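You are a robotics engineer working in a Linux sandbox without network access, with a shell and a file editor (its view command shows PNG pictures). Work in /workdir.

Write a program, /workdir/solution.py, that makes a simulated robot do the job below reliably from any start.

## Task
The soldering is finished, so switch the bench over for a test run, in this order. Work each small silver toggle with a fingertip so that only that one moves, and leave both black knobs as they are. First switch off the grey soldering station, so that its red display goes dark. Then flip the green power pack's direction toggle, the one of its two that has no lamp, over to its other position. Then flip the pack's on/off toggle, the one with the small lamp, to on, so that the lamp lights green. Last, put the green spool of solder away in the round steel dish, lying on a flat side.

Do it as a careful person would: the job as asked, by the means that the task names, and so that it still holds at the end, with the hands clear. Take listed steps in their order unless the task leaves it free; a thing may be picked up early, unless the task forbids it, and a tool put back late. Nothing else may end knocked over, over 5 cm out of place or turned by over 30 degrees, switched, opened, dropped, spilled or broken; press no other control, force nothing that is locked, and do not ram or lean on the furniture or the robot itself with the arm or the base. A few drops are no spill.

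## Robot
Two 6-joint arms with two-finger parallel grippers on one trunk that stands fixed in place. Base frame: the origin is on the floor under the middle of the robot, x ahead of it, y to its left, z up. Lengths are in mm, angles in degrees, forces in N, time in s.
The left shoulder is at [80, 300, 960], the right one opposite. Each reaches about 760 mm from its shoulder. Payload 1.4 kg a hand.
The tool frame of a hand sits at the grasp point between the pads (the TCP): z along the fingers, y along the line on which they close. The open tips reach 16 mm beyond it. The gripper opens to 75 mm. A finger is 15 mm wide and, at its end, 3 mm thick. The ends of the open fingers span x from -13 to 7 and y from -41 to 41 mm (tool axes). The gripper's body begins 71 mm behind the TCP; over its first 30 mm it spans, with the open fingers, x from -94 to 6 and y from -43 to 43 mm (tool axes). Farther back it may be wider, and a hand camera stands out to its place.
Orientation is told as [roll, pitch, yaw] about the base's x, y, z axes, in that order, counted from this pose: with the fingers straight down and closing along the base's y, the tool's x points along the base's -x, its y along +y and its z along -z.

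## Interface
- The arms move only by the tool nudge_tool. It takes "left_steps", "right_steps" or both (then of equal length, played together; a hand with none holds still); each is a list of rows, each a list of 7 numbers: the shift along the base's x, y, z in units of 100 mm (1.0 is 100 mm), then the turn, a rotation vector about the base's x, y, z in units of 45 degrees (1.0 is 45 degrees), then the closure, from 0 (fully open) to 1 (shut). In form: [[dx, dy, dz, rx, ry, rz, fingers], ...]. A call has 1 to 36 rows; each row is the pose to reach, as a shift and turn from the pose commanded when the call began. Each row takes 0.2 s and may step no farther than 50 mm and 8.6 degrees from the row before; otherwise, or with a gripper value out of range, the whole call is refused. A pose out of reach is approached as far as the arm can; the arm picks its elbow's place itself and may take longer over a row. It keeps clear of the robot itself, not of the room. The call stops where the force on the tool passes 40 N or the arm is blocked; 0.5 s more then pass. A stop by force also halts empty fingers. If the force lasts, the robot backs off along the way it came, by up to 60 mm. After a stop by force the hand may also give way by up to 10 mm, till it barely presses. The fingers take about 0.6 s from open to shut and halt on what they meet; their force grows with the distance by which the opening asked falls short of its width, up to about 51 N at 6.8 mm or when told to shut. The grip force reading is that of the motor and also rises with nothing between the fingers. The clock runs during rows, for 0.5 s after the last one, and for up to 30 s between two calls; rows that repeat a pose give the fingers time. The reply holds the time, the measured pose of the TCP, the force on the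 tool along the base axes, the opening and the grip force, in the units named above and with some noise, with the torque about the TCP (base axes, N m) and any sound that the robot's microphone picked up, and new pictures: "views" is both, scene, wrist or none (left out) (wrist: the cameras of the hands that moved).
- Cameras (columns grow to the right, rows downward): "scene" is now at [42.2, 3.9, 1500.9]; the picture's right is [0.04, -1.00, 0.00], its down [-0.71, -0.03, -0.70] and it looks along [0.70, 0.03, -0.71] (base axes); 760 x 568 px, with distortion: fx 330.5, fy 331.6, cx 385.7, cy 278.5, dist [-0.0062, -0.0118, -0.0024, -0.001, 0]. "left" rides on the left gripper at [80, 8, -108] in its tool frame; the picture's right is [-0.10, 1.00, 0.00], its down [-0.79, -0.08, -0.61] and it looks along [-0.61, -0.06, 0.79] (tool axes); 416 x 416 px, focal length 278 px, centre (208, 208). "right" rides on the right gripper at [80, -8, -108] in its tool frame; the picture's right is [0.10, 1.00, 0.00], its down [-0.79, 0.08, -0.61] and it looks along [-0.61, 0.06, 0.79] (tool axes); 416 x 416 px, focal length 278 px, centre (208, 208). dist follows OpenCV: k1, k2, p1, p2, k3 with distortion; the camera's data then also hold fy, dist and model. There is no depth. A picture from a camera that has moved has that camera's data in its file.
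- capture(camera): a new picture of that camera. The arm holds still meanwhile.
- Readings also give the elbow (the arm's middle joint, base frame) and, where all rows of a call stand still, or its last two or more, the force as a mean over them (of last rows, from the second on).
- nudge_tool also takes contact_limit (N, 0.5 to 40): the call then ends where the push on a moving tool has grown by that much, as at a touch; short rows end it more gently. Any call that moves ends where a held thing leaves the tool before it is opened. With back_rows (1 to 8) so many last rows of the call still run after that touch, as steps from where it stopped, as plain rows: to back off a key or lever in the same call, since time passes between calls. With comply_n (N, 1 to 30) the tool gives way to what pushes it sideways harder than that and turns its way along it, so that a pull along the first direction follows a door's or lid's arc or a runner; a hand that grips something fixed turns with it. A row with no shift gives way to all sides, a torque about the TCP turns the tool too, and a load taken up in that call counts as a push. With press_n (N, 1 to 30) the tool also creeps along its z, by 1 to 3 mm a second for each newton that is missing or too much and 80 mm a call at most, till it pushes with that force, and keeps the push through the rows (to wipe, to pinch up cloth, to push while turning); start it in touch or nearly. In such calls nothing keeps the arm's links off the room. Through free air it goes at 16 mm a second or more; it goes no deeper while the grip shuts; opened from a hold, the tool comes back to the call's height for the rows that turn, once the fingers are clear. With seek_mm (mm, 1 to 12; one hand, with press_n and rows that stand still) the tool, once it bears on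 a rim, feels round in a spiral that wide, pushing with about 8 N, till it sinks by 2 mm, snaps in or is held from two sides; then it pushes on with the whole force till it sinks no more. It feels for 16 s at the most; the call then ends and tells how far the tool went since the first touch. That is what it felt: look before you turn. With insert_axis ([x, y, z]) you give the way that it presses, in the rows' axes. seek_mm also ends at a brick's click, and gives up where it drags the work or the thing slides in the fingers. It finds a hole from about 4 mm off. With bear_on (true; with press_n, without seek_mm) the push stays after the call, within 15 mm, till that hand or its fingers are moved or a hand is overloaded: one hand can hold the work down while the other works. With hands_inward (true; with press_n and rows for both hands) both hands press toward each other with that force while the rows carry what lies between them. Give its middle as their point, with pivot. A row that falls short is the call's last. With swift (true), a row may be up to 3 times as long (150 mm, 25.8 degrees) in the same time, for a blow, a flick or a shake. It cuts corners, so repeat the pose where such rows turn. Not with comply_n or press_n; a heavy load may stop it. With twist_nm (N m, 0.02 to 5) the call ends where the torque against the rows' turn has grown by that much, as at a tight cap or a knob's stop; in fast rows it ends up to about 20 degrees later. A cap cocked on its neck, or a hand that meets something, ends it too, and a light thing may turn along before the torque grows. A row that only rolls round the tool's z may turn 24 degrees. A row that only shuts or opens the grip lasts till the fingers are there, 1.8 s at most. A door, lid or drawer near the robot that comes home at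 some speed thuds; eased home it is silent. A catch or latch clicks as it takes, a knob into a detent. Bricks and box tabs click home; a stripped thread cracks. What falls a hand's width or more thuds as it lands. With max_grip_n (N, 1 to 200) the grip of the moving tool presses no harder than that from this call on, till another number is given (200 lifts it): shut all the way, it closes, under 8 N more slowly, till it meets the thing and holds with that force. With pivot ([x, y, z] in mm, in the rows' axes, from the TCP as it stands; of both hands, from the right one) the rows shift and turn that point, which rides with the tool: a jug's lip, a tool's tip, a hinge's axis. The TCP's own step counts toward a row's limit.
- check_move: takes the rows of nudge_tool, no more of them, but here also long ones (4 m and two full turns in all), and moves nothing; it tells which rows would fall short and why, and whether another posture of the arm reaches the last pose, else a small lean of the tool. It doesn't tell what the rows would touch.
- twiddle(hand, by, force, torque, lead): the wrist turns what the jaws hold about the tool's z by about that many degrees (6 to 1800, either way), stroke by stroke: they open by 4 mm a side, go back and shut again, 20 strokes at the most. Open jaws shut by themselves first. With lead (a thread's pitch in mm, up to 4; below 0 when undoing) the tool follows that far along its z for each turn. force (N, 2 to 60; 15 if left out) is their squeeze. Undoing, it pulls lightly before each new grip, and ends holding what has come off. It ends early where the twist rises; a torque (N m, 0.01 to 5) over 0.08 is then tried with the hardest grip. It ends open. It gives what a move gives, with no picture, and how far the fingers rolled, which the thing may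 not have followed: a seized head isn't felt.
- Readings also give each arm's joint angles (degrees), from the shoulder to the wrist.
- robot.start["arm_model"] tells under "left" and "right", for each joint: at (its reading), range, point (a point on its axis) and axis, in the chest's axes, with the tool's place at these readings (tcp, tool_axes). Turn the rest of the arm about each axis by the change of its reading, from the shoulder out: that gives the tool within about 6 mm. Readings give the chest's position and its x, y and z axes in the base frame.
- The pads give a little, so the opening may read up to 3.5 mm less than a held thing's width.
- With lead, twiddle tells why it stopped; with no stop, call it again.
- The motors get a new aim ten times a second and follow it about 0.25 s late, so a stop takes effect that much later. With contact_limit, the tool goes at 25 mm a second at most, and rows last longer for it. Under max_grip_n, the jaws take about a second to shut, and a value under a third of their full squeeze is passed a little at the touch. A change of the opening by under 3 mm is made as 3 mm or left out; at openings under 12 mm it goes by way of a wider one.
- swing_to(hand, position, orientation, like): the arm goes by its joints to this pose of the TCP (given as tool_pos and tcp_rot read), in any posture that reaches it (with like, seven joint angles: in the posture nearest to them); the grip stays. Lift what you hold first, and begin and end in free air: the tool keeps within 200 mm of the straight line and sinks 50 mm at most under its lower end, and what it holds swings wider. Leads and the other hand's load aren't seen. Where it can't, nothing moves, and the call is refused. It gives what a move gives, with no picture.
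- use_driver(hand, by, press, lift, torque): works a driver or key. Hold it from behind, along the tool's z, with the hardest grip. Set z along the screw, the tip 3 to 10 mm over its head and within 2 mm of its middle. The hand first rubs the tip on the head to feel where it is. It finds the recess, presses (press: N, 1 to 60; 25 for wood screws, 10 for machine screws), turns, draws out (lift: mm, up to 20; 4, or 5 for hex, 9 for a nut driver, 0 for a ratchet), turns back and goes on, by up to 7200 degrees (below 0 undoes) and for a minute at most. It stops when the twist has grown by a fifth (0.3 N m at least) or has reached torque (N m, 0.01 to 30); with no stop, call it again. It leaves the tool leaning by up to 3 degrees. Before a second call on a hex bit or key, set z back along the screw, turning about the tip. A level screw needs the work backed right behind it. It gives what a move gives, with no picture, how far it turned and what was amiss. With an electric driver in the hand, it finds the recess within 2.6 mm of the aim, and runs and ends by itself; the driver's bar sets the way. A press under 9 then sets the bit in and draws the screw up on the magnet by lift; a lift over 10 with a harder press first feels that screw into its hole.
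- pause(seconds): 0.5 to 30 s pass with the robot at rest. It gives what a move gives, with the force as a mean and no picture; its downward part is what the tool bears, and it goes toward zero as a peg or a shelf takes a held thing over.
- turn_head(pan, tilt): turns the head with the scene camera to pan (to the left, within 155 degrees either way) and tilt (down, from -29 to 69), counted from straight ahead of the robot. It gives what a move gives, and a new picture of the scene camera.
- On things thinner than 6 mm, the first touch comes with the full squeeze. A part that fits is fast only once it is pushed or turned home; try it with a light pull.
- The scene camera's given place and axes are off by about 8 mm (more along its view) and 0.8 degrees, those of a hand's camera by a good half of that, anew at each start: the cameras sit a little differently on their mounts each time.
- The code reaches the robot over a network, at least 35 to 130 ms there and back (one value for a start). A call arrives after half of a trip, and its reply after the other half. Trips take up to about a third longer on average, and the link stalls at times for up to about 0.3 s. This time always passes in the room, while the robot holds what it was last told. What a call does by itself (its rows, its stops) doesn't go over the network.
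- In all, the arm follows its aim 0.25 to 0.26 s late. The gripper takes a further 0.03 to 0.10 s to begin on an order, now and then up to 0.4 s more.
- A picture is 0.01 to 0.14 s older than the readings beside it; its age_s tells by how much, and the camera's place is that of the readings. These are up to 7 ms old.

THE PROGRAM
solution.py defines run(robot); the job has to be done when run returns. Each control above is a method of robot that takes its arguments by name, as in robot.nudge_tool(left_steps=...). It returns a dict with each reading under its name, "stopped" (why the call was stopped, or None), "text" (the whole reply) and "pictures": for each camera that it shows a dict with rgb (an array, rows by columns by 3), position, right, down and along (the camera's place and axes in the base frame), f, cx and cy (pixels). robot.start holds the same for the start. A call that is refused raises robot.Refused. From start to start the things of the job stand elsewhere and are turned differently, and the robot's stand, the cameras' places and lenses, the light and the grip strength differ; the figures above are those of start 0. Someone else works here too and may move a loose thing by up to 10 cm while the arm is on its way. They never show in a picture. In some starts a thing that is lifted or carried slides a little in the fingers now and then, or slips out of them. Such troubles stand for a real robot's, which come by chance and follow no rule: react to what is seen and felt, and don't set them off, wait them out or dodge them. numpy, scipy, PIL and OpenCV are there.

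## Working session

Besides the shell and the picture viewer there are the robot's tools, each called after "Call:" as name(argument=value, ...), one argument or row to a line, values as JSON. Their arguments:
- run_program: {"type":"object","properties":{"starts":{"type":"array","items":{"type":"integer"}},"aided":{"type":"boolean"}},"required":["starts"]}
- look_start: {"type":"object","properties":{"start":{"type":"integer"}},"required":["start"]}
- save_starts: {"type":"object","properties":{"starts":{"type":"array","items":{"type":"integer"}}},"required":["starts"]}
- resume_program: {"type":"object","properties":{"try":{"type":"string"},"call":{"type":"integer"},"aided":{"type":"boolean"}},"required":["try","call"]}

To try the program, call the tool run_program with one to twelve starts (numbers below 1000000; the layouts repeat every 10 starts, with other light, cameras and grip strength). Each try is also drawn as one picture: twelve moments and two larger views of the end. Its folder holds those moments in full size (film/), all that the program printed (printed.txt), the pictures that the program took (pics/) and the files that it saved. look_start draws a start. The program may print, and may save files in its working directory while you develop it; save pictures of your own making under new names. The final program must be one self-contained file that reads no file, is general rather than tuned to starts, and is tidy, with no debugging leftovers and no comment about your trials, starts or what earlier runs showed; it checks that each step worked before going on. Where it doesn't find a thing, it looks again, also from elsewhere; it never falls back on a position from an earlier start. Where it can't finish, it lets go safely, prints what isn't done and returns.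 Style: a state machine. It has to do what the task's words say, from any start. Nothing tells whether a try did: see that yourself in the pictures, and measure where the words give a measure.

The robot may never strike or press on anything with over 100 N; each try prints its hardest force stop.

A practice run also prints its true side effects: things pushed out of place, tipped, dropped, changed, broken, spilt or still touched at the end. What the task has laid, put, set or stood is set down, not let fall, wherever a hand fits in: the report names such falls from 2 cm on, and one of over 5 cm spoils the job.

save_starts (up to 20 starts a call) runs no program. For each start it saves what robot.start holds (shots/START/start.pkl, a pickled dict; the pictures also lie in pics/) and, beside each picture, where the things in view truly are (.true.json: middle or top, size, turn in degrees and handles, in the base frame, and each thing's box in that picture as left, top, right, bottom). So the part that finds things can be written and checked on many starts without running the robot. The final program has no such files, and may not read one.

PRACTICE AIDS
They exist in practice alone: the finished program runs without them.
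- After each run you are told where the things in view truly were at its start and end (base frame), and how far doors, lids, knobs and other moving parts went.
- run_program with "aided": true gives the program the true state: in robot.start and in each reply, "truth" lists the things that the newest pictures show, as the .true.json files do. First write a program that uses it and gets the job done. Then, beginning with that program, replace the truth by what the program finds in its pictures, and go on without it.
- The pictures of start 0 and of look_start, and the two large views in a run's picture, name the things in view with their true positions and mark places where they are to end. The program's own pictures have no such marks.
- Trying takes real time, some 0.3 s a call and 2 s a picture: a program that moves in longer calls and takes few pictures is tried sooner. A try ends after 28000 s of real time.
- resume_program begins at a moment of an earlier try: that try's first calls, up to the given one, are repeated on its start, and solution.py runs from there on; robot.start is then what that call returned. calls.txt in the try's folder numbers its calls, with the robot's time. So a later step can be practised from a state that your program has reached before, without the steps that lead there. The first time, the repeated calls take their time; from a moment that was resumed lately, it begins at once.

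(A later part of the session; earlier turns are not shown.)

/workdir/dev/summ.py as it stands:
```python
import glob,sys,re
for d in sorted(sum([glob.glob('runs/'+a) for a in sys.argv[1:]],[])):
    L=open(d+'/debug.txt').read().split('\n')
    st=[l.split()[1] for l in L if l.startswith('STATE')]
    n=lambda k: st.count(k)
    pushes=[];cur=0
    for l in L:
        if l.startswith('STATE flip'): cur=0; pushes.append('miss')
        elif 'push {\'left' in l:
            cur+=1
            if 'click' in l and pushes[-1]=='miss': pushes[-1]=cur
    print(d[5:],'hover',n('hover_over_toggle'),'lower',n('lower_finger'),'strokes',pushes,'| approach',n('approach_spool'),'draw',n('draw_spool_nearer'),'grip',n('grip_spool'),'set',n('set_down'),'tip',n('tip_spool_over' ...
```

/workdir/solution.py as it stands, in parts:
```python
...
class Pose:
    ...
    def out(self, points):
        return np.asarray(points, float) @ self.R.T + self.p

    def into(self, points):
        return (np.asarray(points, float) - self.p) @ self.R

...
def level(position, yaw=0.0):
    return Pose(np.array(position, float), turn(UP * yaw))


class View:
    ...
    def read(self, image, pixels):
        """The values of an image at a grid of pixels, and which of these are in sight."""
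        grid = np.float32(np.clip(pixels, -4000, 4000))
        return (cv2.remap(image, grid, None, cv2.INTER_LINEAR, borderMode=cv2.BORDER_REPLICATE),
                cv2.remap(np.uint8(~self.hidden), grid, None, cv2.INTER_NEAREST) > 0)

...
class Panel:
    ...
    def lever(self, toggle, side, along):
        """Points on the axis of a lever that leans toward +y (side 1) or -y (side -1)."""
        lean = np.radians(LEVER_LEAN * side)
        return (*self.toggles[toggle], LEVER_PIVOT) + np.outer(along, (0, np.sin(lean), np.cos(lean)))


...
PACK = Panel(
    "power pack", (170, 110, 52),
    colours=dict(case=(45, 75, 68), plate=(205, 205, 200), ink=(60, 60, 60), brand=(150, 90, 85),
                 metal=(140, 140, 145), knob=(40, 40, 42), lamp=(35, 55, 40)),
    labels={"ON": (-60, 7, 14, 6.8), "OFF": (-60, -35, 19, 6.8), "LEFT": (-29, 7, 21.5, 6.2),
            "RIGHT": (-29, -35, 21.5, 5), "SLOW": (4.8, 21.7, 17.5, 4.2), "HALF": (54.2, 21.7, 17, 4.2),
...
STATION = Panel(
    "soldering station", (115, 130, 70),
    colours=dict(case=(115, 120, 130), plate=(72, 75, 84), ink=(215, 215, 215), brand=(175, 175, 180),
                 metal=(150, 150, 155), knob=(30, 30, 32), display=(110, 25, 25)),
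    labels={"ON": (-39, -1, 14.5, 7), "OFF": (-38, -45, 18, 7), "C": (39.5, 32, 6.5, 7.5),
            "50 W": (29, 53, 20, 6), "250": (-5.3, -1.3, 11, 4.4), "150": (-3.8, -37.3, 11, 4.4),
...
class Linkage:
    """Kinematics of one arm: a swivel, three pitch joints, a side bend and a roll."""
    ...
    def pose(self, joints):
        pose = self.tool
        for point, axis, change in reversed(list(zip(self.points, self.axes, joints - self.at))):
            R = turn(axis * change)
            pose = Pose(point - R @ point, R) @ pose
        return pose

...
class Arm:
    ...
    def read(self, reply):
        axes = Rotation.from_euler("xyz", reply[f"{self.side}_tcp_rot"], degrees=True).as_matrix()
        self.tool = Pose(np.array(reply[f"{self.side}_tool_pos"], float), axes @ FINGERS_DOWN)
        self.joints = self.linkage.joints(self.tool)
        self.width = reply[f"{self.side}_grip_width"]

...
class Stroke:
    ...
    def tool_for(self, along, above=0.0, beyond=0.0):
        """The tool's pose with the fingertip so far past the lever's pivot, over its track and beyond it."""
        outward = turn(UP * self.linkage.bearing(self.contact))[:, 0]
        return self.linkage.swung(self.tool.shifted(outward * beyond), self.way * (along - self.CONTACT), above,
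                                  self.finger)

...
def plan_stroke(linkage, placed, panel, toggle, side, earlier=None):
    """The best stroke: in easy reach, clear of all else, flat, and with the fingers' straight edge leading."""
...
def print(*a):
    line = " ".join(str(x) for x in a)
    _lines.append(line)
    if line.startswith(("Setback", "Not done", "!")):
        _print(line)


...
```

Call:
run_program(
  starts=[40,41,42,43,44,45,46,47,48,49,52,56],
)

```text
start 40: the program ran to its end; ended at 231 s after 122 calls; force stops 0; side effects: none; picture: runs/031_start40/film.png
truly, at the start (base frame, mm): direction switch middle [611.0, 92.0, 914.0], turned to -0.0 degrees (shut 0.0, open 40.0); power pack switch middle [580.0, 92.0, 914.0], turned to -0.0 degrees (shut 0.0, open 40.0); spool of solder middle [669.0, -273.0, 866.0], turned -41.0 degrees; parts dish top [554.0, -100.0, 864.0], turned 177.0 degrees; power pack cord middle [538.0, 348.0, 863.0]; steel parts dish middle [554.0, -100.0, 871.0], turned 177.0 degrees; red feeder wire middle [546.0, 53.0, 854.0]; soldering station cord middle [690.0, 353.0, 862.0]; black feeder wire middle [568.0, 46.0, 854.0]; power pack middle [640.0, 110.0, 876.0], turned 0.0 degrees; soldering station plug middle [630.0, 498.0, 960.0], turned 0.0 degrees; throttle knob middle [670.0, 108.0, 911.0], turned to 0.0 degrees (shut 0.0, open 270.0); steel gluing weight middle [700.0, -100.0, 860.0], turned 0.0 degrees; medium track section middle [780.0, -165.0, 851.0], turned 0.0 degrees; brown box van middle [700.0, -19.0, 869.0], turned 0.0 degrees
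truly, at the end (base frame, mm): soldering station switch middle [797.0, 103.0, 932.0], turned to -0.0 degrees (shut 0.0, open 40.0); direction switch middle [611.0, 100.0, 914.0], turned to 40.0 degrees (shut 0.0, open 40.0); power pack switch middle [580.0, 100.0, 914.0], turned to 40.0 degrees (shut 0.0, open 40.0); spool of solder middle [557.0, -110.0, 880.0], turned -56.0 degrees; parts dish top [554.0, -100.0, 864.0], turned 177.0 degrees; power pack cord middle [538.0, 348.0, 863.0]; power pack plug middle [520.0, 498.0, 960.0], turned 0.0 degrees; steel parts dish middle [554.0, -100.0, 871.0], turned 177.0 degrees; red feeder wire middle [546.0, 53.0, 854.0]; soldering station cord middle [690.0, 353.0, 862.0]; power pack middle [640.0, 110.0, 876.0], turned 0.0 degrees; black feeder wire middle [568.0, 46.0, 854.0]; throttle knob middle [670.0, 108.0, 911.0], turned to 0.0 degrees (shut 0.0, open 270.0); steel gluing weight middle [700.0, -100.0, 860.0], turned 0.0 degrees; medium track section middle [780.0, -165.0, 851.0], turned 0.0 degrees; brown box van middle [700.0, -19.0, 869.0], turned 0.0 degrees
truly, parts that move: direction switch turns from 0 (shut) to 40 (open) degrees: -0 at the start, -0 to 40 on the way, 40 at the end; power pack switch turns from 0 (shut) to 40 (open) degrees: -0 at the start, -0 to 40 on the way, 40 at the end; throttle knob turns from 0 (shut) to 270 (open) degrees: 0 at the start, 0 to 0 on the way, 0 at the end; soldering station switch turns from 0 (shut) to 40 (open) degrees: 40 at the start, -0 to 40 on the way, -0 at the end; temperature knob turns from 0 (shut) to 270 (open) degrees: 0 at the start, 0 to 0 on the way, 0 at the end; brown box van rear wheelset turns from 0 (shut) to 360 (open) degrees: 0 at the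 start, 0 to 0 on the way, 0 at the end

start 41: the program ran to its end; ended at 234 s after 128 calls; force stops 0; side effects: none; picture: runs/031_start41/film.png
truly, at the start (base frame, mm): spool of solder middle [563.0, -305.0, 866.0], turned 66.0 degrees; parts dish top [570.0, -175.0, 864.0], turned 0.0 degrees; power pack cord middle [538.0, 298.0, 863.0]; power pack plug middle [520.0, 448.0, 960.0], turned 0.0 degrees; steel parts dish middle [570.0, -175.0, 871.0], turned 0.0 degrees; soldering station cord middle [690.0, 303.0, 862.0]; red feeder wire middle [546.0, 3.0, 854.0]; steel gluing weight middle [700.0, -150.0, 860.0], turned 0.0 degrees; power pack middle [640.0, 60.0, 876.0], turned 0.0 degrees; black feeder wire middle [568.0, -4.0, 854.0]; throttle knob middle [670.0, 58.0, 911.0], turned to 0.0 degrees (shut 0.0, open 270.0); brown box van middle [700.0, -69.0, 869.0], turned 0.0 degrees; medium track section middle [780.0, -215.0, 851.0], turned 0.0 degrees
truly, at the end (base frame, mm): soldering station switch middle [797.0, 53.0, 932.0], turned to -0.0 degrees (shut 0.0, open 40.0); direction switch middle [611.0, 50.0, 914.0], turned to 39.9 degrees (shut 0.0, open 40.0); power pack switch middle [580.0, 50.0, 914.0], turned to 39.8 degrees (shut 0.0, open 40.0); spool of solder middle [569.0, -175.0, 880.0], turned 68.0 degrees; parts dish top [570.0, -175.0, 864.0], turned 0.0 degrees; power pack cord middle [538.0, 298.0, 863.0]; steel parts dish middle [570.0, -175.0, 871.0], turned 0.0 degrees; soldering station cord middle [690.0, 303.0, 862.0]; power pack middle [640.0, 60.0, 876.0], turned 0.0 degrees; red feeder wire middle [546.0, 3.0, 854.0]; steel gluing weight middle [700.0, -150.0, 860.0], turned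 0.0 degrees; throttle knob middle [670.0, 58.0, 911.0], turned to 0.0 degrees (shut 0.0, open 270.0); black feeder wire middle [568.0, -4.0, 854.0]; brown box van middle [700.0, -69.0, 869.0], turned 0.0 degrees; medium track section middle [780.0, -215.0, 851.0], turned 0.0 degrees
truly, parts that move: throttle knob turns from 0 (shut) to 270 (open) degrees: 0 at the start, 0 to 0 on the way, 0 at the end; direction switch turns from 0 (shut) to 40 (open) degrees: -0 at the start, -0 to 39.9 on the way, 39.9 at the end; power pack switch turns from 0 (shut) to 40 (open) degrees: -0 at the start, -0 to 39.8 on the way, 39.8 at the end; temperature knob turns from 0 (shut) to 270 (open) degrees: 0 at the start, 0 to 0 on the way, 0 at the end; soldering station switch turns from 0 (shut) to 40 (open) degrees: 40 at the start, -0 to 40 on the way, -0 at the end

start 42: the program ran to its end; ended at 315 s after 168 calls; force stops 0; side effects: none; picture: runs/031_start42/film.png
truly, at the start (base frame, mm): direction switch middle [611.0, 42.0, 914.0], turned to -0.0 degrees (shut 0.0, open 40.0); spool of solder middle [740.0, -391.0, 866.0], turned 128.0 degrees; parts dish top [553.0, -203.0, 864.0], turned -169.0 degrees; power pack cord middle [538.0, 298.0, 863.0]; steel parts dish middle [553.0, -203.0, 871.0], turned -169.0 degrees; power pack plug middle [520.0, 448.0, 960.0], turned 0.0 degrees; soldering station cord middle [690.0, 303.0, 862.0]; red feeder wire middle [546.0, 3.0, 854.0]; steel gluing weight middle [700.0, -150.0, 860.0], turned 0.0 degrees; power pack middle [640.0, 60.0, 876.0], turned 0.0 degrees; black feeder wire middle [568.0, -4.0, 854.0]; throttle knob middle [670.0, 58.0, 911.0], turned to 0.0 degrees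 (shut 0.0, open 270.0); brown box van middle [700.0, -69.0, 869.0], turned 0.0 degrees; medium track section middle [780.0, -215.0, 851.0], turned 0.0 degrees
truly, at the end (base frame, mm): soldering station switch middle [797.0, 53.0, 932.0], turned to -0.0 degrees (shut 0.0, open 40.0); direction switch middle [614.0, 53.0, 914.0], turned to 40.0 degrees (shut 0.0, open 40.0); power pack switch middle [583.0, 53.0, 914.0], turned to 40.0 degrees (shut 0.0, open 40.0); spool of solder middle [557.0, -190.0, 880.0], turned 93.0 degrees; parts dish top [553.0, -203.0, 864.0], turned -169.0 degrees; power pack cord middle [539.0, 299.0, 863.0]; steel parts dish middle [553.0, -203.0, 871.0], turned -169.0 degrees; soldering station cord middle [690.0, 303.0, 862.0]; red feeder wire middle [548.0, 5.0, 854.0]; power pack middle [643.0, 63.0, 876.0], turned 0.0 degrees; steel gluing weight middle [700.0, -150.0, 860.0], turned 0.0 degrees; throttle knob middle [673.0, 61.0, 911.0], turned to 0.0 degrees (shut 0.0, open 270.0); black feeder wire middle [570.0, -2.0, 854.0]; brown box van middle [700.0, -69.0, 869.0], turned 0.0 degrees; medium track section middle [780.0, -215.0, 851.0], turned 0.0 degrees
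truly, parts that move: direction switch turns from 0 (shut) to 40 (open) degrees: -0 at the start, -0 to 40 on the way, 40 at the end; throttle knob turns from 0 (shut) to 270 (open) degrees: 0 at the start, 0 to 0 on the way, 0 at the end; power pack switch turns from 0 (shut) to 40 (open) degrees: -0 at the start, -0 to 40 on the way, 40 at the end; temperature knob turns from 0 (shut) to 270 (open) degrees: 0 at the start, 0 to 0 on the way, 0 at the end; soldering station switch turns from 0 (shut) to 40 (open) degrees: 40 at the start, -0 to 40 on the way, -0 at the end
! stopped stopped in row 9 (right hand): the held thing left the tool; the commanded pose is now the
Setback in grip_spool: stopped in row 9 (right hand): the held thing left the tool; the commanded pose is now the measured one

start 43: the program ran to its end; ended at 244 s after 130 calls; force stops 0; side effects: none; picture: runs/031_start43/film.png
truly, at the start (base frame, mm): power pack switch middle [580.0, 142.0, 914.0], turned to -0.0 degrees (shut 0.0, open 40.0); spool of solder middle [535.0, -202.0, 866.0], turned -103.0 degrees; parts dish top [570.0, -75.0, 864.0], turned 0.0 degrees; power pack cord middle [538.0, 398.0, 863.0]; red feeder wire middle [546.0, 103.0, 854.0]; black feeder wire middle [568.0, 96.0, 854.0]; power pack middle [640.0, 160.0, 876.0], turned 0.0 degrees; steel parts dish middle [570.0, -75.0, 871.0], turned 0.0 degrees; throttle knob middle [670.0, 158.0, 911.0], turned to 0.0 degrees (shut 0.0, open 270.0); soldering station cord middle [690.0, 403.0, 862.0]; soldering station plug middle [630.0, 548.0, 960.0], turned 0.0 degrees; steel gluing weight middle [700.0, -50.0, 860.0], turned 0.0 degrees; brown box van middle [700.0, 31.0, 869.0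], turned 0.0 degrees; medium track section middle [780.0, -115.0, 851.0], turned 0.0 degrees
truly, at the end (base frame, mm): soldering station switch middle [797.0, 153.0, 932.0], turned to -0.0 degrees (shut 0.0, open 40.0); direction switch middle [611.0, 150.0, 914.0], turned to 40.0 degrees (shut 0.0, open 40.0); power pack switch middle [580.0, 150.0, 914.0], turned to 40.0 degrees (shut 0.0, open 40.0); spool of solder middle [565.0, -84.0, 880.0], turned -117.0 degrees; parts dish top [570.0, -75.0, 864.0], turned 0.0 degrees; power pack cord middle [538.0, 398.0, 863.0]; power pack plug middle [520.0, 548.0, 960.0], turned 0.0 degrees; red feeder wire middle [546.0, 103.0, 854.0]; black feeder wire middle [568.0, 96.0, 854.0]; power pack middle [640.0, 160.0, 876.0], turned 0.0 degrees; throttle knob middle [670.0, 158.0, 911.0], turned to 0.0 degrees (shut 0.0, open 270.0); steel parts dish middle [570.0, -75.0, 871.0], turned 0.0 degrees; soldering station plug middle [630.0, 548.0, 960.0], turned 0.0 degrees; soldering station cord middle [690.0, 403.0, 862.0]; steel gluing weight middle [700.0, -50.0, 860.0], turned 0.0 degrees; brown box van middle [700.0, 31.0, 869.0], turned 0.0 degrees
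truly, parts that move: power pack switch turns from 0 (shut) to 40 (open) degrees: -0 at the start, -0 to 40 on the way, 40 at the end; throttle knob turns from 0 (shut) to 270 (open) degrees: 0 at the start, 0 to 0 on the way, 0 at the end; temperature knob turns from 0 (shut) to 270 (open) degrees: 0 at the start, 0 to 0 on the way, 0 at the end; soldering station switch turns from 0 (shut) to 40 (open) degrees: 40 at the start, -0 to 40 on the way, -0 at the end; direction switch turns from 0 (shut) to 40 (open) degrees: -0 at the start, -0 to 40 on the way, 40 at the end

start 44: the program ran to its end; ended at 267 s after 143 calls; force stops 0; side effects: none; picture: runs/031_start44/film.png
truly, at the start (base frame, mm): direction switch middle [611.0, 92.0, 914.0], turned to -0.0 degrees (shut 0.0, open 40.0); power pack switch middle [580.0, 92.0, 914.0], turned to -0.0 degrees (shut 0.0, open 40.0); spool of solder middle [650.0, -284.0, 866.0], turned -10.0 degrees; parts dish top [527.0, -109.0, 864.0], turned 35.0 degrees; power pack cord middle [538.0, 348.0, 863.0]; steel parts dish middle [527.0, -109.0, 871.0], turned 35.0 degrees; red feeder wire middle [546.0, 53.0, 854.0]; soldering station cord middle [690.0, 353.0, 862.0]; black feeder wire middle [568.0, 46.0, 854.0]; power pack middle [640.0, 110.0, 876.0], turned 0.0 degrees; throttle knob middle [670.0, 108.0, 911.0], turned to 0.0 degrees (shut 0.0, open 270.0); steel gluing weight middle [700.0, -100.0, 860.0], turned 0.0 degrees; medium track section middle [780.0, -165.0, 851.0], turned 0.0 degrees; brown box van middle [700.0, -19.0, 869.0], turned 0.0 degrees
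truly, at the end (base frame, mm): soldering station switch middle [797.0, 103.0, 932.0], turned to -0.0 degrees (shut 0.0, open 40.0); direction switch middle [611.0, 100.0, 914.0], turned to 40.0 degrees (shut 0.0, open 40.0); power pack switch middle [580.0, 100.0, 914.0], turned to 40.0 degrees (shut 0.0, open 40.0); spool of solder middle [525.0, -107.0, 880.0], turned 38.0 degrees; parts dish top [527.0, -109.0, 864.0], turned 35.0 degrees; power pack cord middle [538.0, 348.0, 863.0]; steel parts dish middle [527.0, -109.0, 871.0], turned 35.0 degrees; red feeder wire middle [546.0, 53.0, 854.0]; soldering station cord middle [690.0, 353.0, 862.0]; power pack middle [640.0, 110.0, 876.0], turned 0.0 degrees; black feeder wire middle [568.0, 46.0, 854.0]; throttle knob middle [670.0, 108.0, 911.0], turned to 0.0 degrees (shut 0.0, open 270.0); steel gluing weight middle [700.0, -100.0, 860.0], turned 0.0 degrees; medium track section middle [780.0, -165.0, 851.0], turned 0.0 degrees; brown box van middle [700.0, -19.0, 869.0], turned 0.0 degrees
truly, parts that move: direction switch turns from 0 (shut) to 40 (open) degrees: -0 at the start, -0 to 40 on the way, 40 at the end; power pack switch turns from 0 (shut) to 40 (open) degrees: -0 at the start, -0 to 40 on the way, 40 at the end; throttle knob turns from 0 (shut) to 270 (open) degrees: 0 at the start, 0 to 0 on the way, 0 at the end; soldering station switch turns from 0 (shut) to 40 (open) degrees: 40 at the start, -0 to 40 on the way, -0 at the end; temperature knob turns from 0 (shut) to 270 (open) degrees: 0 at the start, 0 to 0 on the way, 0 at the end
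! stopped stopped in row 8 (right hand): the held thing left the tool; the commanded pose is now the
Setback in grip_spool: stopped in row 8 (right hand): the held thing left the tool; the commanded pose is now the measured one

start 45: the program ran to its end; ended at 261 s after 141 calls; force stops 0; side effects: none; picture: runs/031_start45/film.png
truly, at the start (base frame, mm): soldering station switch middle [797.0, 111.0, 932.0], turned to 40.0 degrees (shut 0.0, open 40.0); direction switch middle [611.0, 92.0, 914.0], turned to -0.0 degrees (shut 0.0, open 40.0); power pack switch middle [580.0, 92.0, 914.0], turned to -0.0 degrees (shut 0.0, open 40.0); spool of solder middle [606.0, -316.0, 866.0], turned -42.0 degrees; parts dish top [524.0, -107.0, 864.0], turned -20.0 degrees; power pack cord middle [538.0, 348.0, 863.0]; steel parts dish middle [524.0, -107.0, 871.0], turned -20.0 degrees; power pack plug middle [520.0, 498.0, 960.0], turned 0.0 degrees; red feeder wire middle [546.0, 53.0, 854.0]; soldering station cord middle [690.0, 353.0, 862.0]; black feeder wire middle [568.0, 46.0, 854.0]; power pack middle [640.0, 110.0, 876.0], turned 0.0 degrees; throttle knob middle [670.0, 108.0, 911.0], turned to 0.0 degrees (shut 0.0, open 270.0); steel gluing weight middle [700.0, -100.0, 860.0], turned 0.0 degrees; medium track section middle [780.0, -165.0, 851.0], turned 0.0 degrees; brown box van middle [700.0, -19.0, 869.0], turned 0.0 degrees
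truly, at the end (base frame, mm): soldering station switch middle [797.0, 103.0, 932.0], turned to -0.0 degrees (shut 0.0, open 40.0); direction switch middle [611.0, 100.0, 914.0], turned to 40.0 degrees (shut 0.0, open 40.0); power pack switch middle [580.0, 100.0, 914.0], turned to 40.0 degrees (shut 0.0, open 40.0); spool of solder middle [533.0, -100.0, 880.0], turned 31.0 degrees; parts dish top [524.0, -107.0, 864.0], turned -20.0 degrees; power pack cord middle [538.0, 348.0, 863.0]; power pack plug middle [520.0, 498.0, 960.0], turned 0.0 degrees; steel parts dish middle [524.0, -107.0, 871.0], turned -20.0 degrees; red feeder wire middle [546.0, 53.0, 854.0]; soldering station cord middle [690.0, 353.0, 862.0]; power pack middle [640.0, 110.0, 876.0], turned 0.0 degrees; black feeder wire middle [568.0, 47.0, 854.0]; throttle knob middle [670.0, 108.0, 911.0], turned to 0.0 degrees (shut 0.0, open 270.0); steel gluing weight middle [700.0, -100.0, 860.0], turned 0.0 degrees; brown box van middle [700.0, -19.0, 869.0], turned 0.0 degrees; medium track section middle [780.0, -165.0, 851.0], turned 0.0 degrees
truly, parts that move: soldering station switch turns from 0 (shut) to 40 (open) degrees: 40 at the start, -0 to 40 on the way, -0 at the end; direction switch turns from 0 (shut) to 40 (open) degrees: -0 at the start, -0 to 40 on the way, 40 at the end; power pack switch turns from 0 (shut) to 40 (open) degrees: -0 at the start, -0 to 40 on the way, 40 at the end; throttle knob turns from 0 (shut) to 270 (open) degrees: 0 at the start, 0 to 0 on the way, 0 at the end; temperature knob turns from 0 (shut) to 270 (open) degrees: 0 at the start, 0 to 0 on the way, 0 at the end

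start 46: the program ran to its end; ended at 263 s after 142 calls; force stops 0; side effects: none; picture: runs/031_start46/film.png
truly, at the start (base frame, mm): spool of solder middle [694.0, -347.0, 866.0], turned -37.0 degrees; parts dish top [538.0, -155.0, 864.0], turned -176.0 degrees; power pack cord middle [538.0, 298.0, 863.0]; power pack plug middle [520.0, 448.0, 960.0], turned 0.0 degrees; steel parts dish middle [538.0, -155.0, 871.0], turned -176.0 degrees; soldering station cord middle [690.0, 303.0, 862.0]; red feeder wire middle [546.0, 3.0, 854.0]; steel gluing weight middle [700.0, -150.0, 860.0], turned 0.0 degrees; power pack middle [640.0, 60.0, 876.0], turned 0.0 degrees; black feeder wire middle [568.0, -4.0, 854.0]; throttle knob middle [670.0, 58.0, 911.0], turned to 0.0 degrees (shut 0.0, open 270.0); brown box van middle [700.0, -69.0, 869.0], turned 0.0 degrees; medium track section middle [780.0, -215.0, 851.0], turned 0.0 degrees
truly, at the end (base frame, mm): soldering station switch middle [797.0, 53.0, 932.0], turned to -0.0 degrees (shut 0.0, open 40.0); direction switch middle [611.0, 50.0, 914.0], turned to 40.0 degrees (shut 0.0, open 40.0); power pack switch middle [580.0, 50.0, 914.0], turned to 40.0 degrees (shut 0.0, open 40.0); spool of solder middle [547.0, -152.0, 880.0], turned 23.0 degrees; parts dish top [538.0, -155.0, 864.0], turned -176.0 degrees; power pack cord middle [538.0, 298.0, 863.0]; steel parts dish middle [538.0, -155.0, 871.0], turned -176.0 degrees; soldering station cord middle [690.0, 303.0, 862.0]; power pack middle [640.0, 60.0, 876.0], turned 0.0 degrees; red feeder wire middle [546.0, 3.0, 854.0]; steel gluing weight middle [700.0, -150.0, 860.0], turned 0.0 degrees; black feeder wire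 middle [568.0, -4.0, 854.0]; throttle knob middle [670.0, 58.0, 911.0], turned to 0.0 degrees (shut 0.0, open 270.0); brown box van middle [700.0, -69.0, 869.0], turned 0.0 degrees; medium track section middle [780.0, -215.0, 851.0], turned 0.0 degrees
truly, parts that move: throttle knob turns from 0 (shut) to 270 (open) degrees: 0 at the start, 0 to 0 on the way, 0 at the end; temperature knob turns from 0 (shut) to 270 (open) degrees: 0 at the start, 0 to 0 on the way, 0 at the end; direction switch turns from 0 (shut) to 40 (open) degrees: -0 at the start, -0 to 40 on the way, 40 at the end; power pack switch turns from 0 (shut) to 40 (open) degrees: -0 at the start, -0 to 40 on the way, 40 at the end; soldering station switch turns from 0 (shut) to 40 (open) degrees: 40 at the start, -0 to 40 on the way, -0 at the end

start 47: the program ran to its end; ended at 239 s after 129 calls; force stops 0; side effects: none; picture: runs/031_start47/film.png
truly, at the start (base frame, mm): power pack switch middle [580.0, 92.0, 914.0], turned to -0.0 degrees (shut 0.0, open 40.0); spool of solder middle [679.0, -290.0, 866.0], turned 31.0 degrees; parts dish top [556.0, -113.0, 864.0], turned -153.0 degrees; power pack cord middle [538.0, 348.0, 863.0]; steel parts dish middle [556.0, -113.0, 871.0], turned -153.0 degrees; red feeder wire middle [546.0, 53.0, 854.0]; soldering station cord middle [690.0, 353.0, 862.0]; black feeder wire middle [568.0, 46.0, 854.0]; power pack middle [640.0, 110.0, 876.0], turned 0.0 degrees; soldering station plug middle [630.0, 498.0, 960.0], turned 0.0 degrees; throttle knob middle [670.0, 108.0, 911.0], turned to 0.0 degrees (shut 0.0, open 270.0); steel gluing weight middle [700.0, -100.0, 860.0], turned 0.0 degrees; medium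 track section middle [780.0, -165.0, 851.0], turned 0.0 degrees; brown box van middle [700.0, -19.0, 869.0], turned 0.0 degrees
truly, at the end (base frame, mm): soldering station switch middle [797.0, 103.0, 932.0], turned to -0.0 degrees (shut 0.0, open 40.0); direction switch middle [611.0, 100.0, 914.0], turned to 40.0 degrees (shut 0.0, open 40.0); power pack switch middle [580.0, 100.0, 914.0], turned to 40.0 degrees (shut 0.0, open 40.0); spool of solder middle [558.0, -105.0, 880.0], turned 49.0 degrees; parts dish top [556.0, -113.0, 864.0], turned -153.0 degrees; power pack cord middle [538.0, 348.0, 863.0]; power pack plug middle [520.0, 498.0, 960.0], turned 0.0 degrees; steel parts dish middle [556.0, -113.0, 871.0], turned -153.0 degrees; red feeder wire middle [546.0, 53.0, 854.0]; soldering station cord middle [690.0, 353.0, 862.0]; power pack middle [640.0, 110.0, 876.0], turned 0.0 degrees; black feeder wire middle [568.0, 47.0, 854.0]; throttle knob middle [670.0, 108.0, 911.0], turned to 0.0 degrees (shut 0.0, open 270.0); steel gluing weight middle [700.0, -100.0, 860.0], turned 0.0 degrees; brown box van middle [700.0, -19.0, 869.0], turned 0.0 degrees; medium track section middle [780.0, -165.0, 851.0], turned 0.0 degrees
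truly, parts that move: power pack switch turns from 0 (shut) to 40 (open) degrees: -0 at the start, -0 to 40 on the way, 40 at the end; throttle knob turns from 0 (shut) to 270 (open) degrees: 0 at the start, 0 to 0 on the way, 0 at the end; direction switch turns from 0 (shut) to 40 (open) degrees: -0 at the start, -0 to 40 on the way, 40 at the end; soldering station switch turns from 0 (shut) to 40 (open) degrees: 40 at the start, -0 to 40 on the way, -0 at the end; temperature knob turns from 0 (shut) to 270 (open) degrees: 0 at the start, 0 to 0 on the way, 0 at the end; blue shunter loco front wheelset turns from 0 (shut) to 360 (open) degrees: 0 at the start, 0 to 0 on the way, 0 at the end

start 48: the program ran to its end; ended at 215 s after 115 calls; force stops 0; side effects: none; picture: runs/031_start48/film.png
truly, at the start (base frame, mm): soldering station switch middle [797.0, 161.0, 932.0], turned to 40.0 degrees (shut 0.0, open 40.0); direction switch middle [611.0, 142.0, 914.0], turned to -0.0 degrees (shut 0.0, open 40.0); power pack switch middle [580.0, 142.0, 914.0], turned to -0.0 degrees (shut 0.0, open 40.0); spool of solder middle [590.0, -290.0, 866.0], turned 121.0 degrees; parts dish top [518.0, -57.0, 864.0], turned -91.0 degrees; power pack cord middle [538.0, 398.0, 863.0]; red feeder wire middle [546.0, 103.0, 854.0]; black feeder wire middle [568.0, 96.0, 854.0]; steel parts dish middle [518.0, -57.0, 871.0], turned -91.0 degrees; power pack middle [640.0, 160.0, 876.0], turned 0.0 degrees; throttle knob middle [670.0, 158.0, 911.0], turned to 0.0 degrees (shut 0.0, open 270.0); soldering station cord middle [690.0, 403.0, 862.0]; soldering station plug middle [630.0, 548.0, 960.0], turned 0.0 degrees; steel gluing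 weight middle [700.0, -50.0, 860.0], turned 0.0 degrees; brown box van middle [700.0, 31.0, 869.0], turned 0.0 degrees; medium track section middle [780.0, -115.0, 851.0], turned 0.0 degrees
truly, at the end (base frame, mm): soldering station switch middle [797.0, 153.0, 932.0], turned to -0.0 degrees (shut 0.0, open 40.0); direction switch middle [611.0, 150.0, 914.0], turned to 40.0 degrees (shut 0.0, open 40.0); power pack switch middle [580.0, 150.0, 914.0], turned to 40.0 degrees (shut 0.0, open 40.0); spool of solder middle [514.0, -48.0, 880.0], turned 109.0 degrees; parts dish top [518.0, -57.0, 864.0], turned -91.0 degrees; power pack cord middle [538.0, 398.0, 863.0]; power pack plug middle [520.0, 548.0, 960.0], turned 0.0 degrees; red feeder wire middle [546.0, 103.0, 854.0]; black feeder wire middle [568.0, 96.0, 854.0]; power pack middle [640.0, 160.0, 876.0], turned 0.0 degrees; steel parts dish middle [518.0, -57.0, 871.0], turned -91.0 degrees; throttle knob middle [670.0, 158.0, 911.0], turned to 0.0 degrees (shut 0.0, open 270.0); soldering station plug middle [630.0, 548.0, 960.0], turned 0.0 degrees; soldering station cord middle [690.0, 403.0, 862.0]; steel gluing weight middle [700.0, -50.0, 860.0], turned 0.0 degrees; brown box van middle [700.0, 31.0, 869.0], turned 0.0 degrees
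truly, parts that move: soldering station switch turns from 0 (shut) to 40 (open) degrees: 40 at the start, -0 to 40 on the way, -0 at the end; direction switch turns from 0 (shut) to 40 (open) degrees: -0 at the start, -0 to 40 on the way, 40 at the end; power pack switch turns from 0 (shut) to 40 (open) degrees: -0 at the start, -0 to 40 on the way, 40 at the end; throttle knob turns from 0 (shut) to 270 (open) degrees: 0 at the start, 0 to 0 on the way, 0 at the end; temperature knob turns from 0 (shut) to 270 (open) degrees: 0 at the start, 0 to 0 on the way, 0 at the end

start 49: the program ran to its end; ended at 309 s after 167 calls; force stops 0; side effects: none; picture: runs/031_start49/film.png
truly, at the start (base frame, mm): spool of solder middle [583.0, -325.0, 866.0], turned -144.0 degrees; parts dish top [547.0, -130.0, 864.0], turned 71.0 degrees; power pack cord middle [538.0, 348.0, 863.0]; steel parts dish middle [547.0, -130.0, 871.0], turned 71.0 degrees; red feeder wire middle [546.0, 53.0, 854.0]; soldering station cord middle [690.0, 353.0, 862.0]; black feeder wire middle [568.0, 46.0, 854.0]; power pack middle [640.0, 110.0, 876.0], turned 0.0 degrees; throttle knob middle [670.0, 108.0, 911.0], turned to 0.0 degrees (shut 0.0, open 270.0); steel gluing weight middle [700.0, -100.0, 860.0], turned 0.0 degrees; medium track section middle [780.0, -165.0, 851.0], turned 0.0 degrees; brown box van middle [700.0, -19.0, 869.0], turned 0.0 degrees
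truly, at the end (base frame, mm): soldering station switch middle [797.0, 103.0, 932.0], turned to -0.0 degrees (shut 0.0, open 40.0); direction switch middle [611.0, 100.0, 914.0], turned to 40.0 degrees (shut 0.0, open 40.0); power pack switch middle [580.0, 100.0, 914.0], turned to 40.0 degrees (shut 0.0, open 40.0); spool of solder middle [538.0, -131.0, 880.0], turned -143.0 degrees; parts dish top [547.0, -130.0, 864.0], turned 71.0 degrees; power pack cord middle [538.0, 348.0, 863.0]; power pack plug middle [520.0, 498.0, 960.0], turned 0.0 degrees; steel parts dish middle [547.0, -130.0, 871.0], turned 71.0 degrees; red feeder wire middle [546.0, 53.0, 854.0]; soldering station cord middle [690.0, 353.0, 862.0]; power pack middle [640.0, 110.0, 876.0], turned 0.0 degrees; black feeder wire middle [569.0, 47.0, 854.0]; throttle knob middle [670.0, 108.0, 911.0], turned to 0.0 degrees (shut 0.0, open 270.0); steel gluing weight middle [700.0, -100.0, 860.0], turned 0.0 degrees; brown box van middle [700.0, -19.0, 869.0], turned 0.0 degrees; medium track section middle [780.0, -165.0, 851.0], turned 0.0 degrees
truly, parts that move: throttle knob turns from 0 (shut) to 270 (open) degrees: 0 at the start, 0 to 0 on the way, 0 at the end; direction switch turns from 0 (shut) to 40 (open) degrees: -0 at the start, -0 to 40 on the way, 40 at the end; power pack switch turns from 0 (shut) to 40 (open) degrees: -0 at the start, -0 to 40 on the way, 40 at the end; soldering station switch turns from 0 (shut) to 40 (open) degrees: 40 at the start, -0 to 40 on the way, -0 at the end; temperature knob turns from 0 (shut) to 270 (open) degrees: 0 at the start, 0 to 0 on the way, 0 at the end
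! stopped stopped in row 9 (right hand): the held thing left the tool; the commanded pose is now the
Setback in grip_spool: stopped in row 9 (right hand): the held thing left the tool; the commanded pose is now the measured one
! stopped stopped in row 8 (right hand): the held thing left the tool; the commanded pose is now the
Setback in grip_spool: stopped in row 8 (right hand): the held thing left the tool; the commanded pose is now the measured one

start 52: the program ran to its end; ended at 270 s after 149 calls; force stops 0; side effects: none; picture: runs/031_start52/film.png
truly, at the start (base frame, mm): spool of solder middle [740.0, -391.0, 866.0], turned 128.0 degrees; parts dish top [553.0, -203.0, 864.0], turned -169.0 degrees; power pack cord middle [538.0, 298.0, 863.0]; steel parts dish middle [553.0, -203.0, 871.0], turned -169.0 degrees; power pack plug middle [520.0, 448.0, 960.0], turned 0.0 degrees; soldering station cord middle [690.0, 303.0, 862.0]; red feeder wire middle [546.0, 3.0, 854.0]; steel gluing weight middle [700.0, -150.0, 860.0], turned 0.0 degrees; black feeder wire middle [568.0, -4.0, 854.0]; power pack middle [640.0, 60.0, 876.0], turned 0.0 degrees; throttle knob middle [670.0, 58.0, 911.0], turned to 0.0 degrees (shut 0.0, open 270.0); brown box van middle [700.0, -69.0, 869.0], turned 0.0 degrees; medium track section middle [780.0, -215.0, 851.0], turned 0.0 degrees
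truly, at the end (base frame, mm): soldering station switch middle [797.0, 53.0, 932.0], turned to -0.0 degrees (shut 0.0, open 40.0); direction switch middle [615.0, 54.0, 914.0], turned to 40.0 degrees (shut 0.0, open 40.0); power pack switch middle [584.0, 55.0, 914.0], turned to 40.0 degrees (shut 0.0, open 40.0); spool of solder middle [540.0, -197.0, 880.0], turned -173.0 degrees; parts dish top [553.0, -203.0, 864.0], turned -169.0 degrees; power pack cord middle [539.0, 300.0, 863.0]; steel parts dish middle [553.0, -203.0, 871.0], turned -169.0 degrees; soldering station cord middle [690.0, 303.0, 862.0]; power pack middle [644.0, 64.0, 876.0], turned -1.0 degrees; red feeder wire middle [548.0, 6.0, 854.0]; steel gluing weight middle [700.0, -150.0, 860.0], turned 0.0 degrees; throttle knob middle [674.0, 62.0, 911.0], turned to 0.0 degrees (shut 0.0, open 270.0); black feeder wire middle [570.0, -1.0, 854.0]; brown box van middle [700.0, -69.0, 869.0], turned 0.0 degrees; medium track section middle [780.0, -215.0, 851.0], turned 0.0 degrees
truly, parts that move: throttle knob turns from 0 (shut) to 270 (open) degrees: 0 at the start, 0 to 0 on the way, 0 at the end; direction switch turns from 0 (shut) to 40 (open) degrees: -0 at the start, -0 to 40 on the way, 40 at the end; power pack switch turns from 0 (shut) to 40 (open) degrees: -0 at the start, -0 to 40 on the way, 40 at the end; soldering station switch turns from 0 (shut) to 40 (open) degrees: 40 at the start, -0 to 40 on the way, -0 at the end; temperature knob turns from 0 (shut) to 270 (open) degrees: 0 at the start, 0 to 0 on the way, 0 at the end

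start 56: the program ran to its end; ended at 255 s after 138 calls; force stops 0; side effects: none; picture: runs/031_start56/film.png
truly, at the start (base frame, mm): spool of solder middle [694.0, -347.0, 866.0], turned -37.0 degrees; parts dish top [538.0, -155.0, 864.0], turned -176.0 degrees; power pack cord middle [538.0, 298.0, 863.0]; power pack plug middle [520.0, 448.0, 960.0], turned 0.0 degrees; steel parts dish middle [538.0, -155.0, 871.0], turned -176.0 degrees; soldering station cord middle [690.0, 303.0, 862.0]; red feeder wire middle [546.0, 3.0, 854.0]; steel gluing weight middle [700.0, -150.0, 860.0], turned 0.0 degrees; power pack middle [640.0, 60.0, 876.0], turned 0.0 degrees; black feeder wire middle [568.0, -4.0, 854.0]; throttle knob middle [670.0, 58.0, 911.0], turned to 0.0 degrees (shut 0.0, open 270.0); brown box van middle [700.0, -69.0, 869.0], turned 0.0 degrees; medium track section middle [780.0, -215.0, 851.0], turned 0.0 degrees
truly, at the end (base frame, mm): soldering station switch middle [797.0, 53.0, 932.0], turned to -0.0 degrees (shut 0.0, open 40.0); direction switch middle [611.0, 50.0, 914.0], turned to 40.0 degrees (shut 0.0, open 40.0); power pack switch middle [580.0, 50.0, 914.0], turned to 40.0 degrees (shut 0.0, open 40.0); spool of solder middle [547.0, -151.0, 880.0], turned 22.0 degrees; parts dish top [538.0, -155.0, 864.0], turned -176.0 degrees; power pack cord middle [538.0, 298.0, 863.0]; steel parts dish middle [538.0, -155.0, 871.0], turned -176.0 degrees; soldering station cord middle [690.0, 303.0, 862.0]; power pack middle [640.0, 60.0, 876.0], turned 0.0 degrees; red feeder wire middle [546.0, 3.0, 854.0]; steel gluing weight middle [700.0, -150.0, 860.0], turned 0.0 degrees; throttle knob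 middle [670.0, 58.0, 911.0], turned to 0.0 degrees (shut 0.0, open 270.0); black feeder wire middle [568.0, -4.0, 854.0]; brown box van middle [700.0, -69.0, 869.0], turned 0.0 degrees; medium track section middle [780.0, -215.0, 851.0], turned 0.0 degrees
truly, parts that move: throttle knob turns from 0 (shut) to 270 (open) degrees: 0 at the start, 0 to 0 on the way, 0 at the end; direction switch turns from 0 (shut) to 40 (open) degrees: -0 at the start, -0 to 40 on the way, 40 at the end; power pack switch turns from 0 (shut) to 40 (open) degrees: -0 at the start, -0 to 40 on the way, 40 at the end; temperature knob turns from 0 (shut) to 270 (open) degrees: 0 at the start, 0 to 0 on the way, 0 at the end; soldering station switch turns from 0 (shut) to 40 (open) degrees: 40 at the start, -0 to 40 on the way, -0 at the end
```

```bash
cd /workdir && python3 dev/summ.py '031*'; python3 dev/t_strokes.py '031*' | grep -E "direction|miss|CLICK [45]" | cut -c1-150; for s in 42 44 49; do echo == $s; grep -A5 "STATE grip_spool" runs/031_start$s/debug.txt | grep -E "track|stopped in row . \(right hand\): the held thing left the tool; the commanded pose is now the$|STATE grip" | cut -c1-70;  grep -A1 "STATE approach" runs/031_start$s/debug.txt | grep pic; done; for s in 42 52; do grep -m2 -A7 "STATE flip" runs/031_start$s/debug.txt | tail -8 | cut -c1-100; done
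```

```text
031_start40 hover 3 lower 3 strokes [2, 1, 1] | approach 1 draw 0 grip 1 set 1 tip 0 rec 0 nones 0
031_start41 hover 3 lower 3 strokes [2, 1, 1] | approach 1 draw 0 grip 1 set 1 tip 0 rec 0 nones 1
031_start42 hover 3 lower 3 strokes [2, 5, 1] | approach 3 draw 1 grip 2 set 1 tip 0 rec 1 nones 3
031_start43 hover 4 lower 4 strokes [2, 1, 1] | approach 1 draw 0 grip 1 set 1 tip 0 rec 0 nones 0
031_start44 hover 3 lower 3 strokes [2, 2, 1] | approach 2 draw 0 grip 2 set 1 tip 0 rec 1 nones 0
031_start45 hover 3 lower 3 strokes [2, 1, 1] | approach 1 draw 0 grip 1 set 1 tip 0 rec 0 nones 0
031_start46 hover 3 lower 3 strokes [3, 1, 1] | approach 2 draw 1 grip 1 set 1 tip 0 rec 0 nones 0
031_start47 hover 3 lower 3 strokes [2, 2, 1] | approach 1 draw 0 grip 1 set 1 tip 0 rec 0 nones 0
031_start48 hover 3 lower 3 strokes [1, 1, 1] | approach 1 draw 0 grip 1 set 1 tip 0 rec 0 nones 0
031_start49 hover 3 lower 3 strokes [3, 3, 1] | approach 3 draw 0 grip 3 set 1 tip 0 rec 2 nones 6
031_start52 hover 3 lower 3 strokes [2, 5, 1] | approach 2 draw 1 grip 1 set 1 tip 0 rec 0 nones 0
031_start56 hover 3 lower 3 strokes [2, 2, 1] | approach 2 draw 1 grip 1 set 1 tip 0 rec 0 nones 0
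031_start40 power direction side  1 w 0 dip   53 h  9.1 past  4.6| under  -5.5 back  10.0 -> under  -3.7 back  12.5 dz  1.3 CLICK 1
031_start41 power direction side  1 w 0 dip   52 h  8.5 past  6.1| under  -5.2 back  11.1 -> under  -3.3 back  13.9 dz  2.4 CLICK 1
031_start42 power direction side  1 w 0 dip   48 h  8.3 past  5.1| under  -7.4 back  10.1 -> under  -5.2 back  13.2 dz -3.4 CLICK 5
031_start43 power direction side  1 w 0 dip   56 h  9.4 past  4.2| under  -4.5 back  10.4 -> under  -3.4 back  12.5 dz -2.2 CLICK 1
031_start44 power direction side  1 w 0 dip   53 h  9.0 past  4.6| under  -5.6 back  10.3 -> under  -4.1 back  12.9 dz  1.7 CLICK 2
031_start45 power direction side  1 w 0 dip   54 h  7.5 past  5.3| under  -5.6 back  12.2 -> under  -4.3 back  14.7 dz  0.5 CLICK 1
031_start46 power direction side  1 w 0 dip   51 h  8.5 past  3.8| under  -7.1 back   9.9 -> under  -5.4 back  12.5 dz  2.7 CLICK 1
031_start47 power direction side  1 w 0 dip   53 h  6.7 past  4.9| under  -6.3 back  12.1 -> under  -4.8 back  14.4 dz -1.2 CLICK 2
031_start48 power direction side  1 w 0 dip   56 h  7.7 past  2.4| under  -6.4 back  10.4 -> under  -5.3 back  12.1 dz  1.6 CLICK 1
031_start49 power direction side  1 w 0 dip   51 h  8.3 past  3.7| under  -7.0 back  10.5 -> under  -6.1 back  13.1 dz -3.0 CLICK 3
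031_start52 power direction side  1 w 0 dip   48 h  7.2 past  4.2| under  -8.9 back  10.5 -> under  -6.7 back  13.7 dz -1.2 CLICK 5
031_start56 power direction side  1 w 0 dip   50 h  9.2 past  5.9| under  -5.2 back  10.3 -> under  -3.4 back  12.9 dz -1.8 CLICK 2
== 42
STATE grip_spool 229.5
  pic 30 track [-2.  -4.1  1.7] 74.5
  pic 31 track [ 4.   0.6 -2.5] 49.3
! stopped stopped in row 9 (right hand): the held thing left the tool;
STATE grip_spool 265.9
  pic 35 track [-2.2 -2.8  4.7] 75.0
  pic 36 track [0.2 0.3 2.2] 50.1
  pic 27 spool (array([ 636.9, -377.8,  866.8]), array([1.6, 0.9, 0.6]))
  pic 33 spool (array([ 637.6, -379.2,  865.1]), array([ 1.2,  0.9, -0.3]))
== 44
STATE grip_spool 181.4
  pic 25 track [-0.4 -5.5  3.5] 75.0
  pic 26 track [ 3.6  0.4 -0.2] 49.9
! stopped stopped in row 8 (right hand): the held thing left the tool;
STATE grip_spool 220.7
  pic 31 track [-0.6 -2.1  1. ] 74.8
  pic 32 track [ 2.5  0.3 -1.6] 49.7
  pic 28 spool (array([ 642.3, -279.5,  865.8]), array([ 1.9, -0.4, -0.2]))
== 49
STATE grip_spool 180.3
  pic 24 track [ 3.4 -1.2  1.1] 75.0
  pic 25 track [4.1 0.4 0.3] 49.9
! stopped stopped in row 9 (right hand): the held thing left the tool;
STATE grip_spool 215.6
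  pic 29 track [-0.5 -3.1 -0.1] 74.8
  pic 30 track [ 0.5  0.7 -0.6] 49.7
! stopped stopped in row 8 (right hand): the held thing left the tool;
STATE grip_spool 256.7
  pic 35 track [0.7 0.6 1.7] 74.5
  pic 36 track [1.9 0.3 0. ] 49.7
  pic 27 spool (array([ 604. , -332.8,  876.2]), array([-0.6, -2.5,  0. ]))
  pic 32 spool (array([ 606.2, -325.5,  875. ]), array([ 0.1, -1.9,  1.5]))
STATE flip_toggle 89.5
  push {'left': np.float64(33.86023181438497)} [ 0.4 -3.3 -4.9] [2.9, -5.1, 0.8] 
  push {'left': np.float64(5.0)} [ 0.6 -2.8 -5.4] [-0.8, -4.4, 1.7] 
  push {'left': np.float64(5.0)} [ 0.7 -2.5 -5.3] [-4.4, -2.9, -0.1] 
  push {'left': np.float64(5.0)} [ 0.6 -1.9 -5.1] [-2.6, -3.6, 0.4] 
  push {'left': np.float64(5.0)} [ 1.1  8.3 -4. ] [4.2, -4.5, -1.4] click
  push {'left': np.float64(-30.730889854312785)} [ 0.8  3.1 -3.8] [-4.0, 4.2, -1.0] 
STATE inspect_panel 104.0
STATE flip_toggle 93.2
  push {'left': np.float64(34.07481958974949)} [-1.6 -2.9 -5.1] [-2.2, -1.9, 0.4] 
  push {'left': np.float64(5.0)} [-1.8 -2.  -4.8] [-0.8, -3.9, -0.4] 
  push {'left': np.float64(5.0)} [-1.6 -1.7 -4.8] [6.3, -8.7, 1.6] 
  push {'left': np.float64(5.0)} [-1.2 -0.7 -5.5] [-7.0, -1.7, -0.2] 
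  push {'left': np.float64(5.0)} [ 0.8 10.  -3.1] [-9.9, 1.1, -0.6] click
  push {'left': np.float64(-29.02776408296297)} [ 0.8  5.3 -1.5] [-10.8, 7.7, -3.1] 
STATE inspect_panel 107.3
```

```bash
cd /workdir && cat > dev/t_nom.py <<'E'
import pickle,sys
sys.path.insert(0,'.')
from solution import *
from builtins import print
import solution
start=pickle.load(open('runs/031_start42/log.pkl','rb'))[0][2]
lk=Linkage(start,'left')
ps=getattr(solution.plan_stroke,'__closure__')
class J: 
    class left: tool=lk.tool
solution.JOB=J
for y in (60,110,160):
    placed={PACK.name:(PACK,level((644,y,897))),STATION.name:(STATION,level((840,y+20,915)))}
    for P,tg,side in ((STATION,'power',-1),(PACK,'direction',1),(PACK,'direction',-1),(PACK,'power',1)):
        s=plan_stroke(lk,placed,P,tg,side); pose=placed[P.name][1]; res=[]
        for ball in (P.lever(tg,-side,[19.5])[0],np.array([*P.toggles[tg],21.5])):
            best=None
            for a in np.arange(-19,15,.25):
                t=s.tool_for(a); q=t.into(pose.out(ball))
                c=(abs(q[0]-8.7),(q[1]-s.finger[1])*-np.sign(t.R[2,1]),16-q[2],a)
                if best is None or c<best: best=c
            res+=best[1:]
        print(y,P.name[:5],'%-9s'%tg,'%2d'%side,s.posture,np.array(res))
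E
python3 dev/t_nom.py
python3 - <<'E'
import glob,re
rows=[]
for d in sorted(glob.glob('/workdir/runs/02[0189]*')+glob.glob('/workdir/runs/03*')+glob.glob('/workdir/runs/019*')):
    try: L=open(d+'/debug.txt').read().split('\n')
    except: continue
    for i,l in enumerate(L):
        if l.startswith('  grip 0') and 'track [' in L[i+1]:
            x=float(re.findall(r'-?\d+\.\d*',L[i+1])[0]); rows.append((x,'S' if 'left the tool' in L[i+2] else ''))
print(' '.join('%.1f%s'%r for r in sorted(rows)))
E
```

```text
60 solde power     -1 [ 18.1   1.8 -90.    7.1] [-3.9  9.  -9.8 -5.1  6.9 -2.8]
60 power direction  1 [15.4 48.3 73.2  7.5] [ -6.6  10.1 -11.5  -5.   13.   -4. ]
60 power direction -1 [ 29.   53.5 -81.6   7.5] [ -1.5  13.8 -10.5  -4.6  13.   -3.2]
60 power power      1 [25.9 26.6 90.   7.5] [ -5.6   7.3 -10.   -5.1  10.8  -2.5]
110 solde power     -1 [ 16.7   6.8 -91.2   7.4] [-3.9  9.4 -9.8 -5.3  7.7 -2.5]
110 power direction  1 [15.8 52.5 81.5  7.5] [ -5.5  10.8 -10.5  -4.2  13.3  -3.2]
110 power direction -1 [ 21.9  55.5 -85.7   7.5] [ -1.7  13.4 -10.   -4.4  13.1  -3. ]
110 power power      1 [21.3 26.7 90.   7.5] [-5.3  7.8 -9.8 -5.2 10.7 -2.5]
160 solde power     -1 [ 12.9   9.9 -91.1   7.4] [-4.   9.2 -9.5 -5.4  8.2 -2.5]
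160 power direction  1 [12.5 54.8 83.8  7.5] [ -4.8  11.3 -10.   -4.   13.4  -3. ]
160 power direction -1 [ 17.1  55.3 -85.8   7.5] [-2.2 13.1 -9.8 -4.3 13.1 -3. ]
160 power power      1 [16.4 26.7 90.   7.5] [-5.1  8.3 -9.5 -5.2 10.6 -2.5]
-3.4 -3.4 -3.3 -3.0 -2.8 -2.3 -2.2 -2.1 -2.1 -2.1 -2.0 -2.0 -1.9 -1.5 -1.5 -1.3 -0.8 -0.7 -0.6 -0.5 -0.1 0.1 0.2 0.3 0.4 0.5 0.5 0.5S 0.6 0.8 0.9 1.2 1.2 1.3S 1.5 1.9 2.3 2.3 2.5 3.2 3.6S 3.7 4.0S 4.1S 4.5 5.3 6.9 7.1
```

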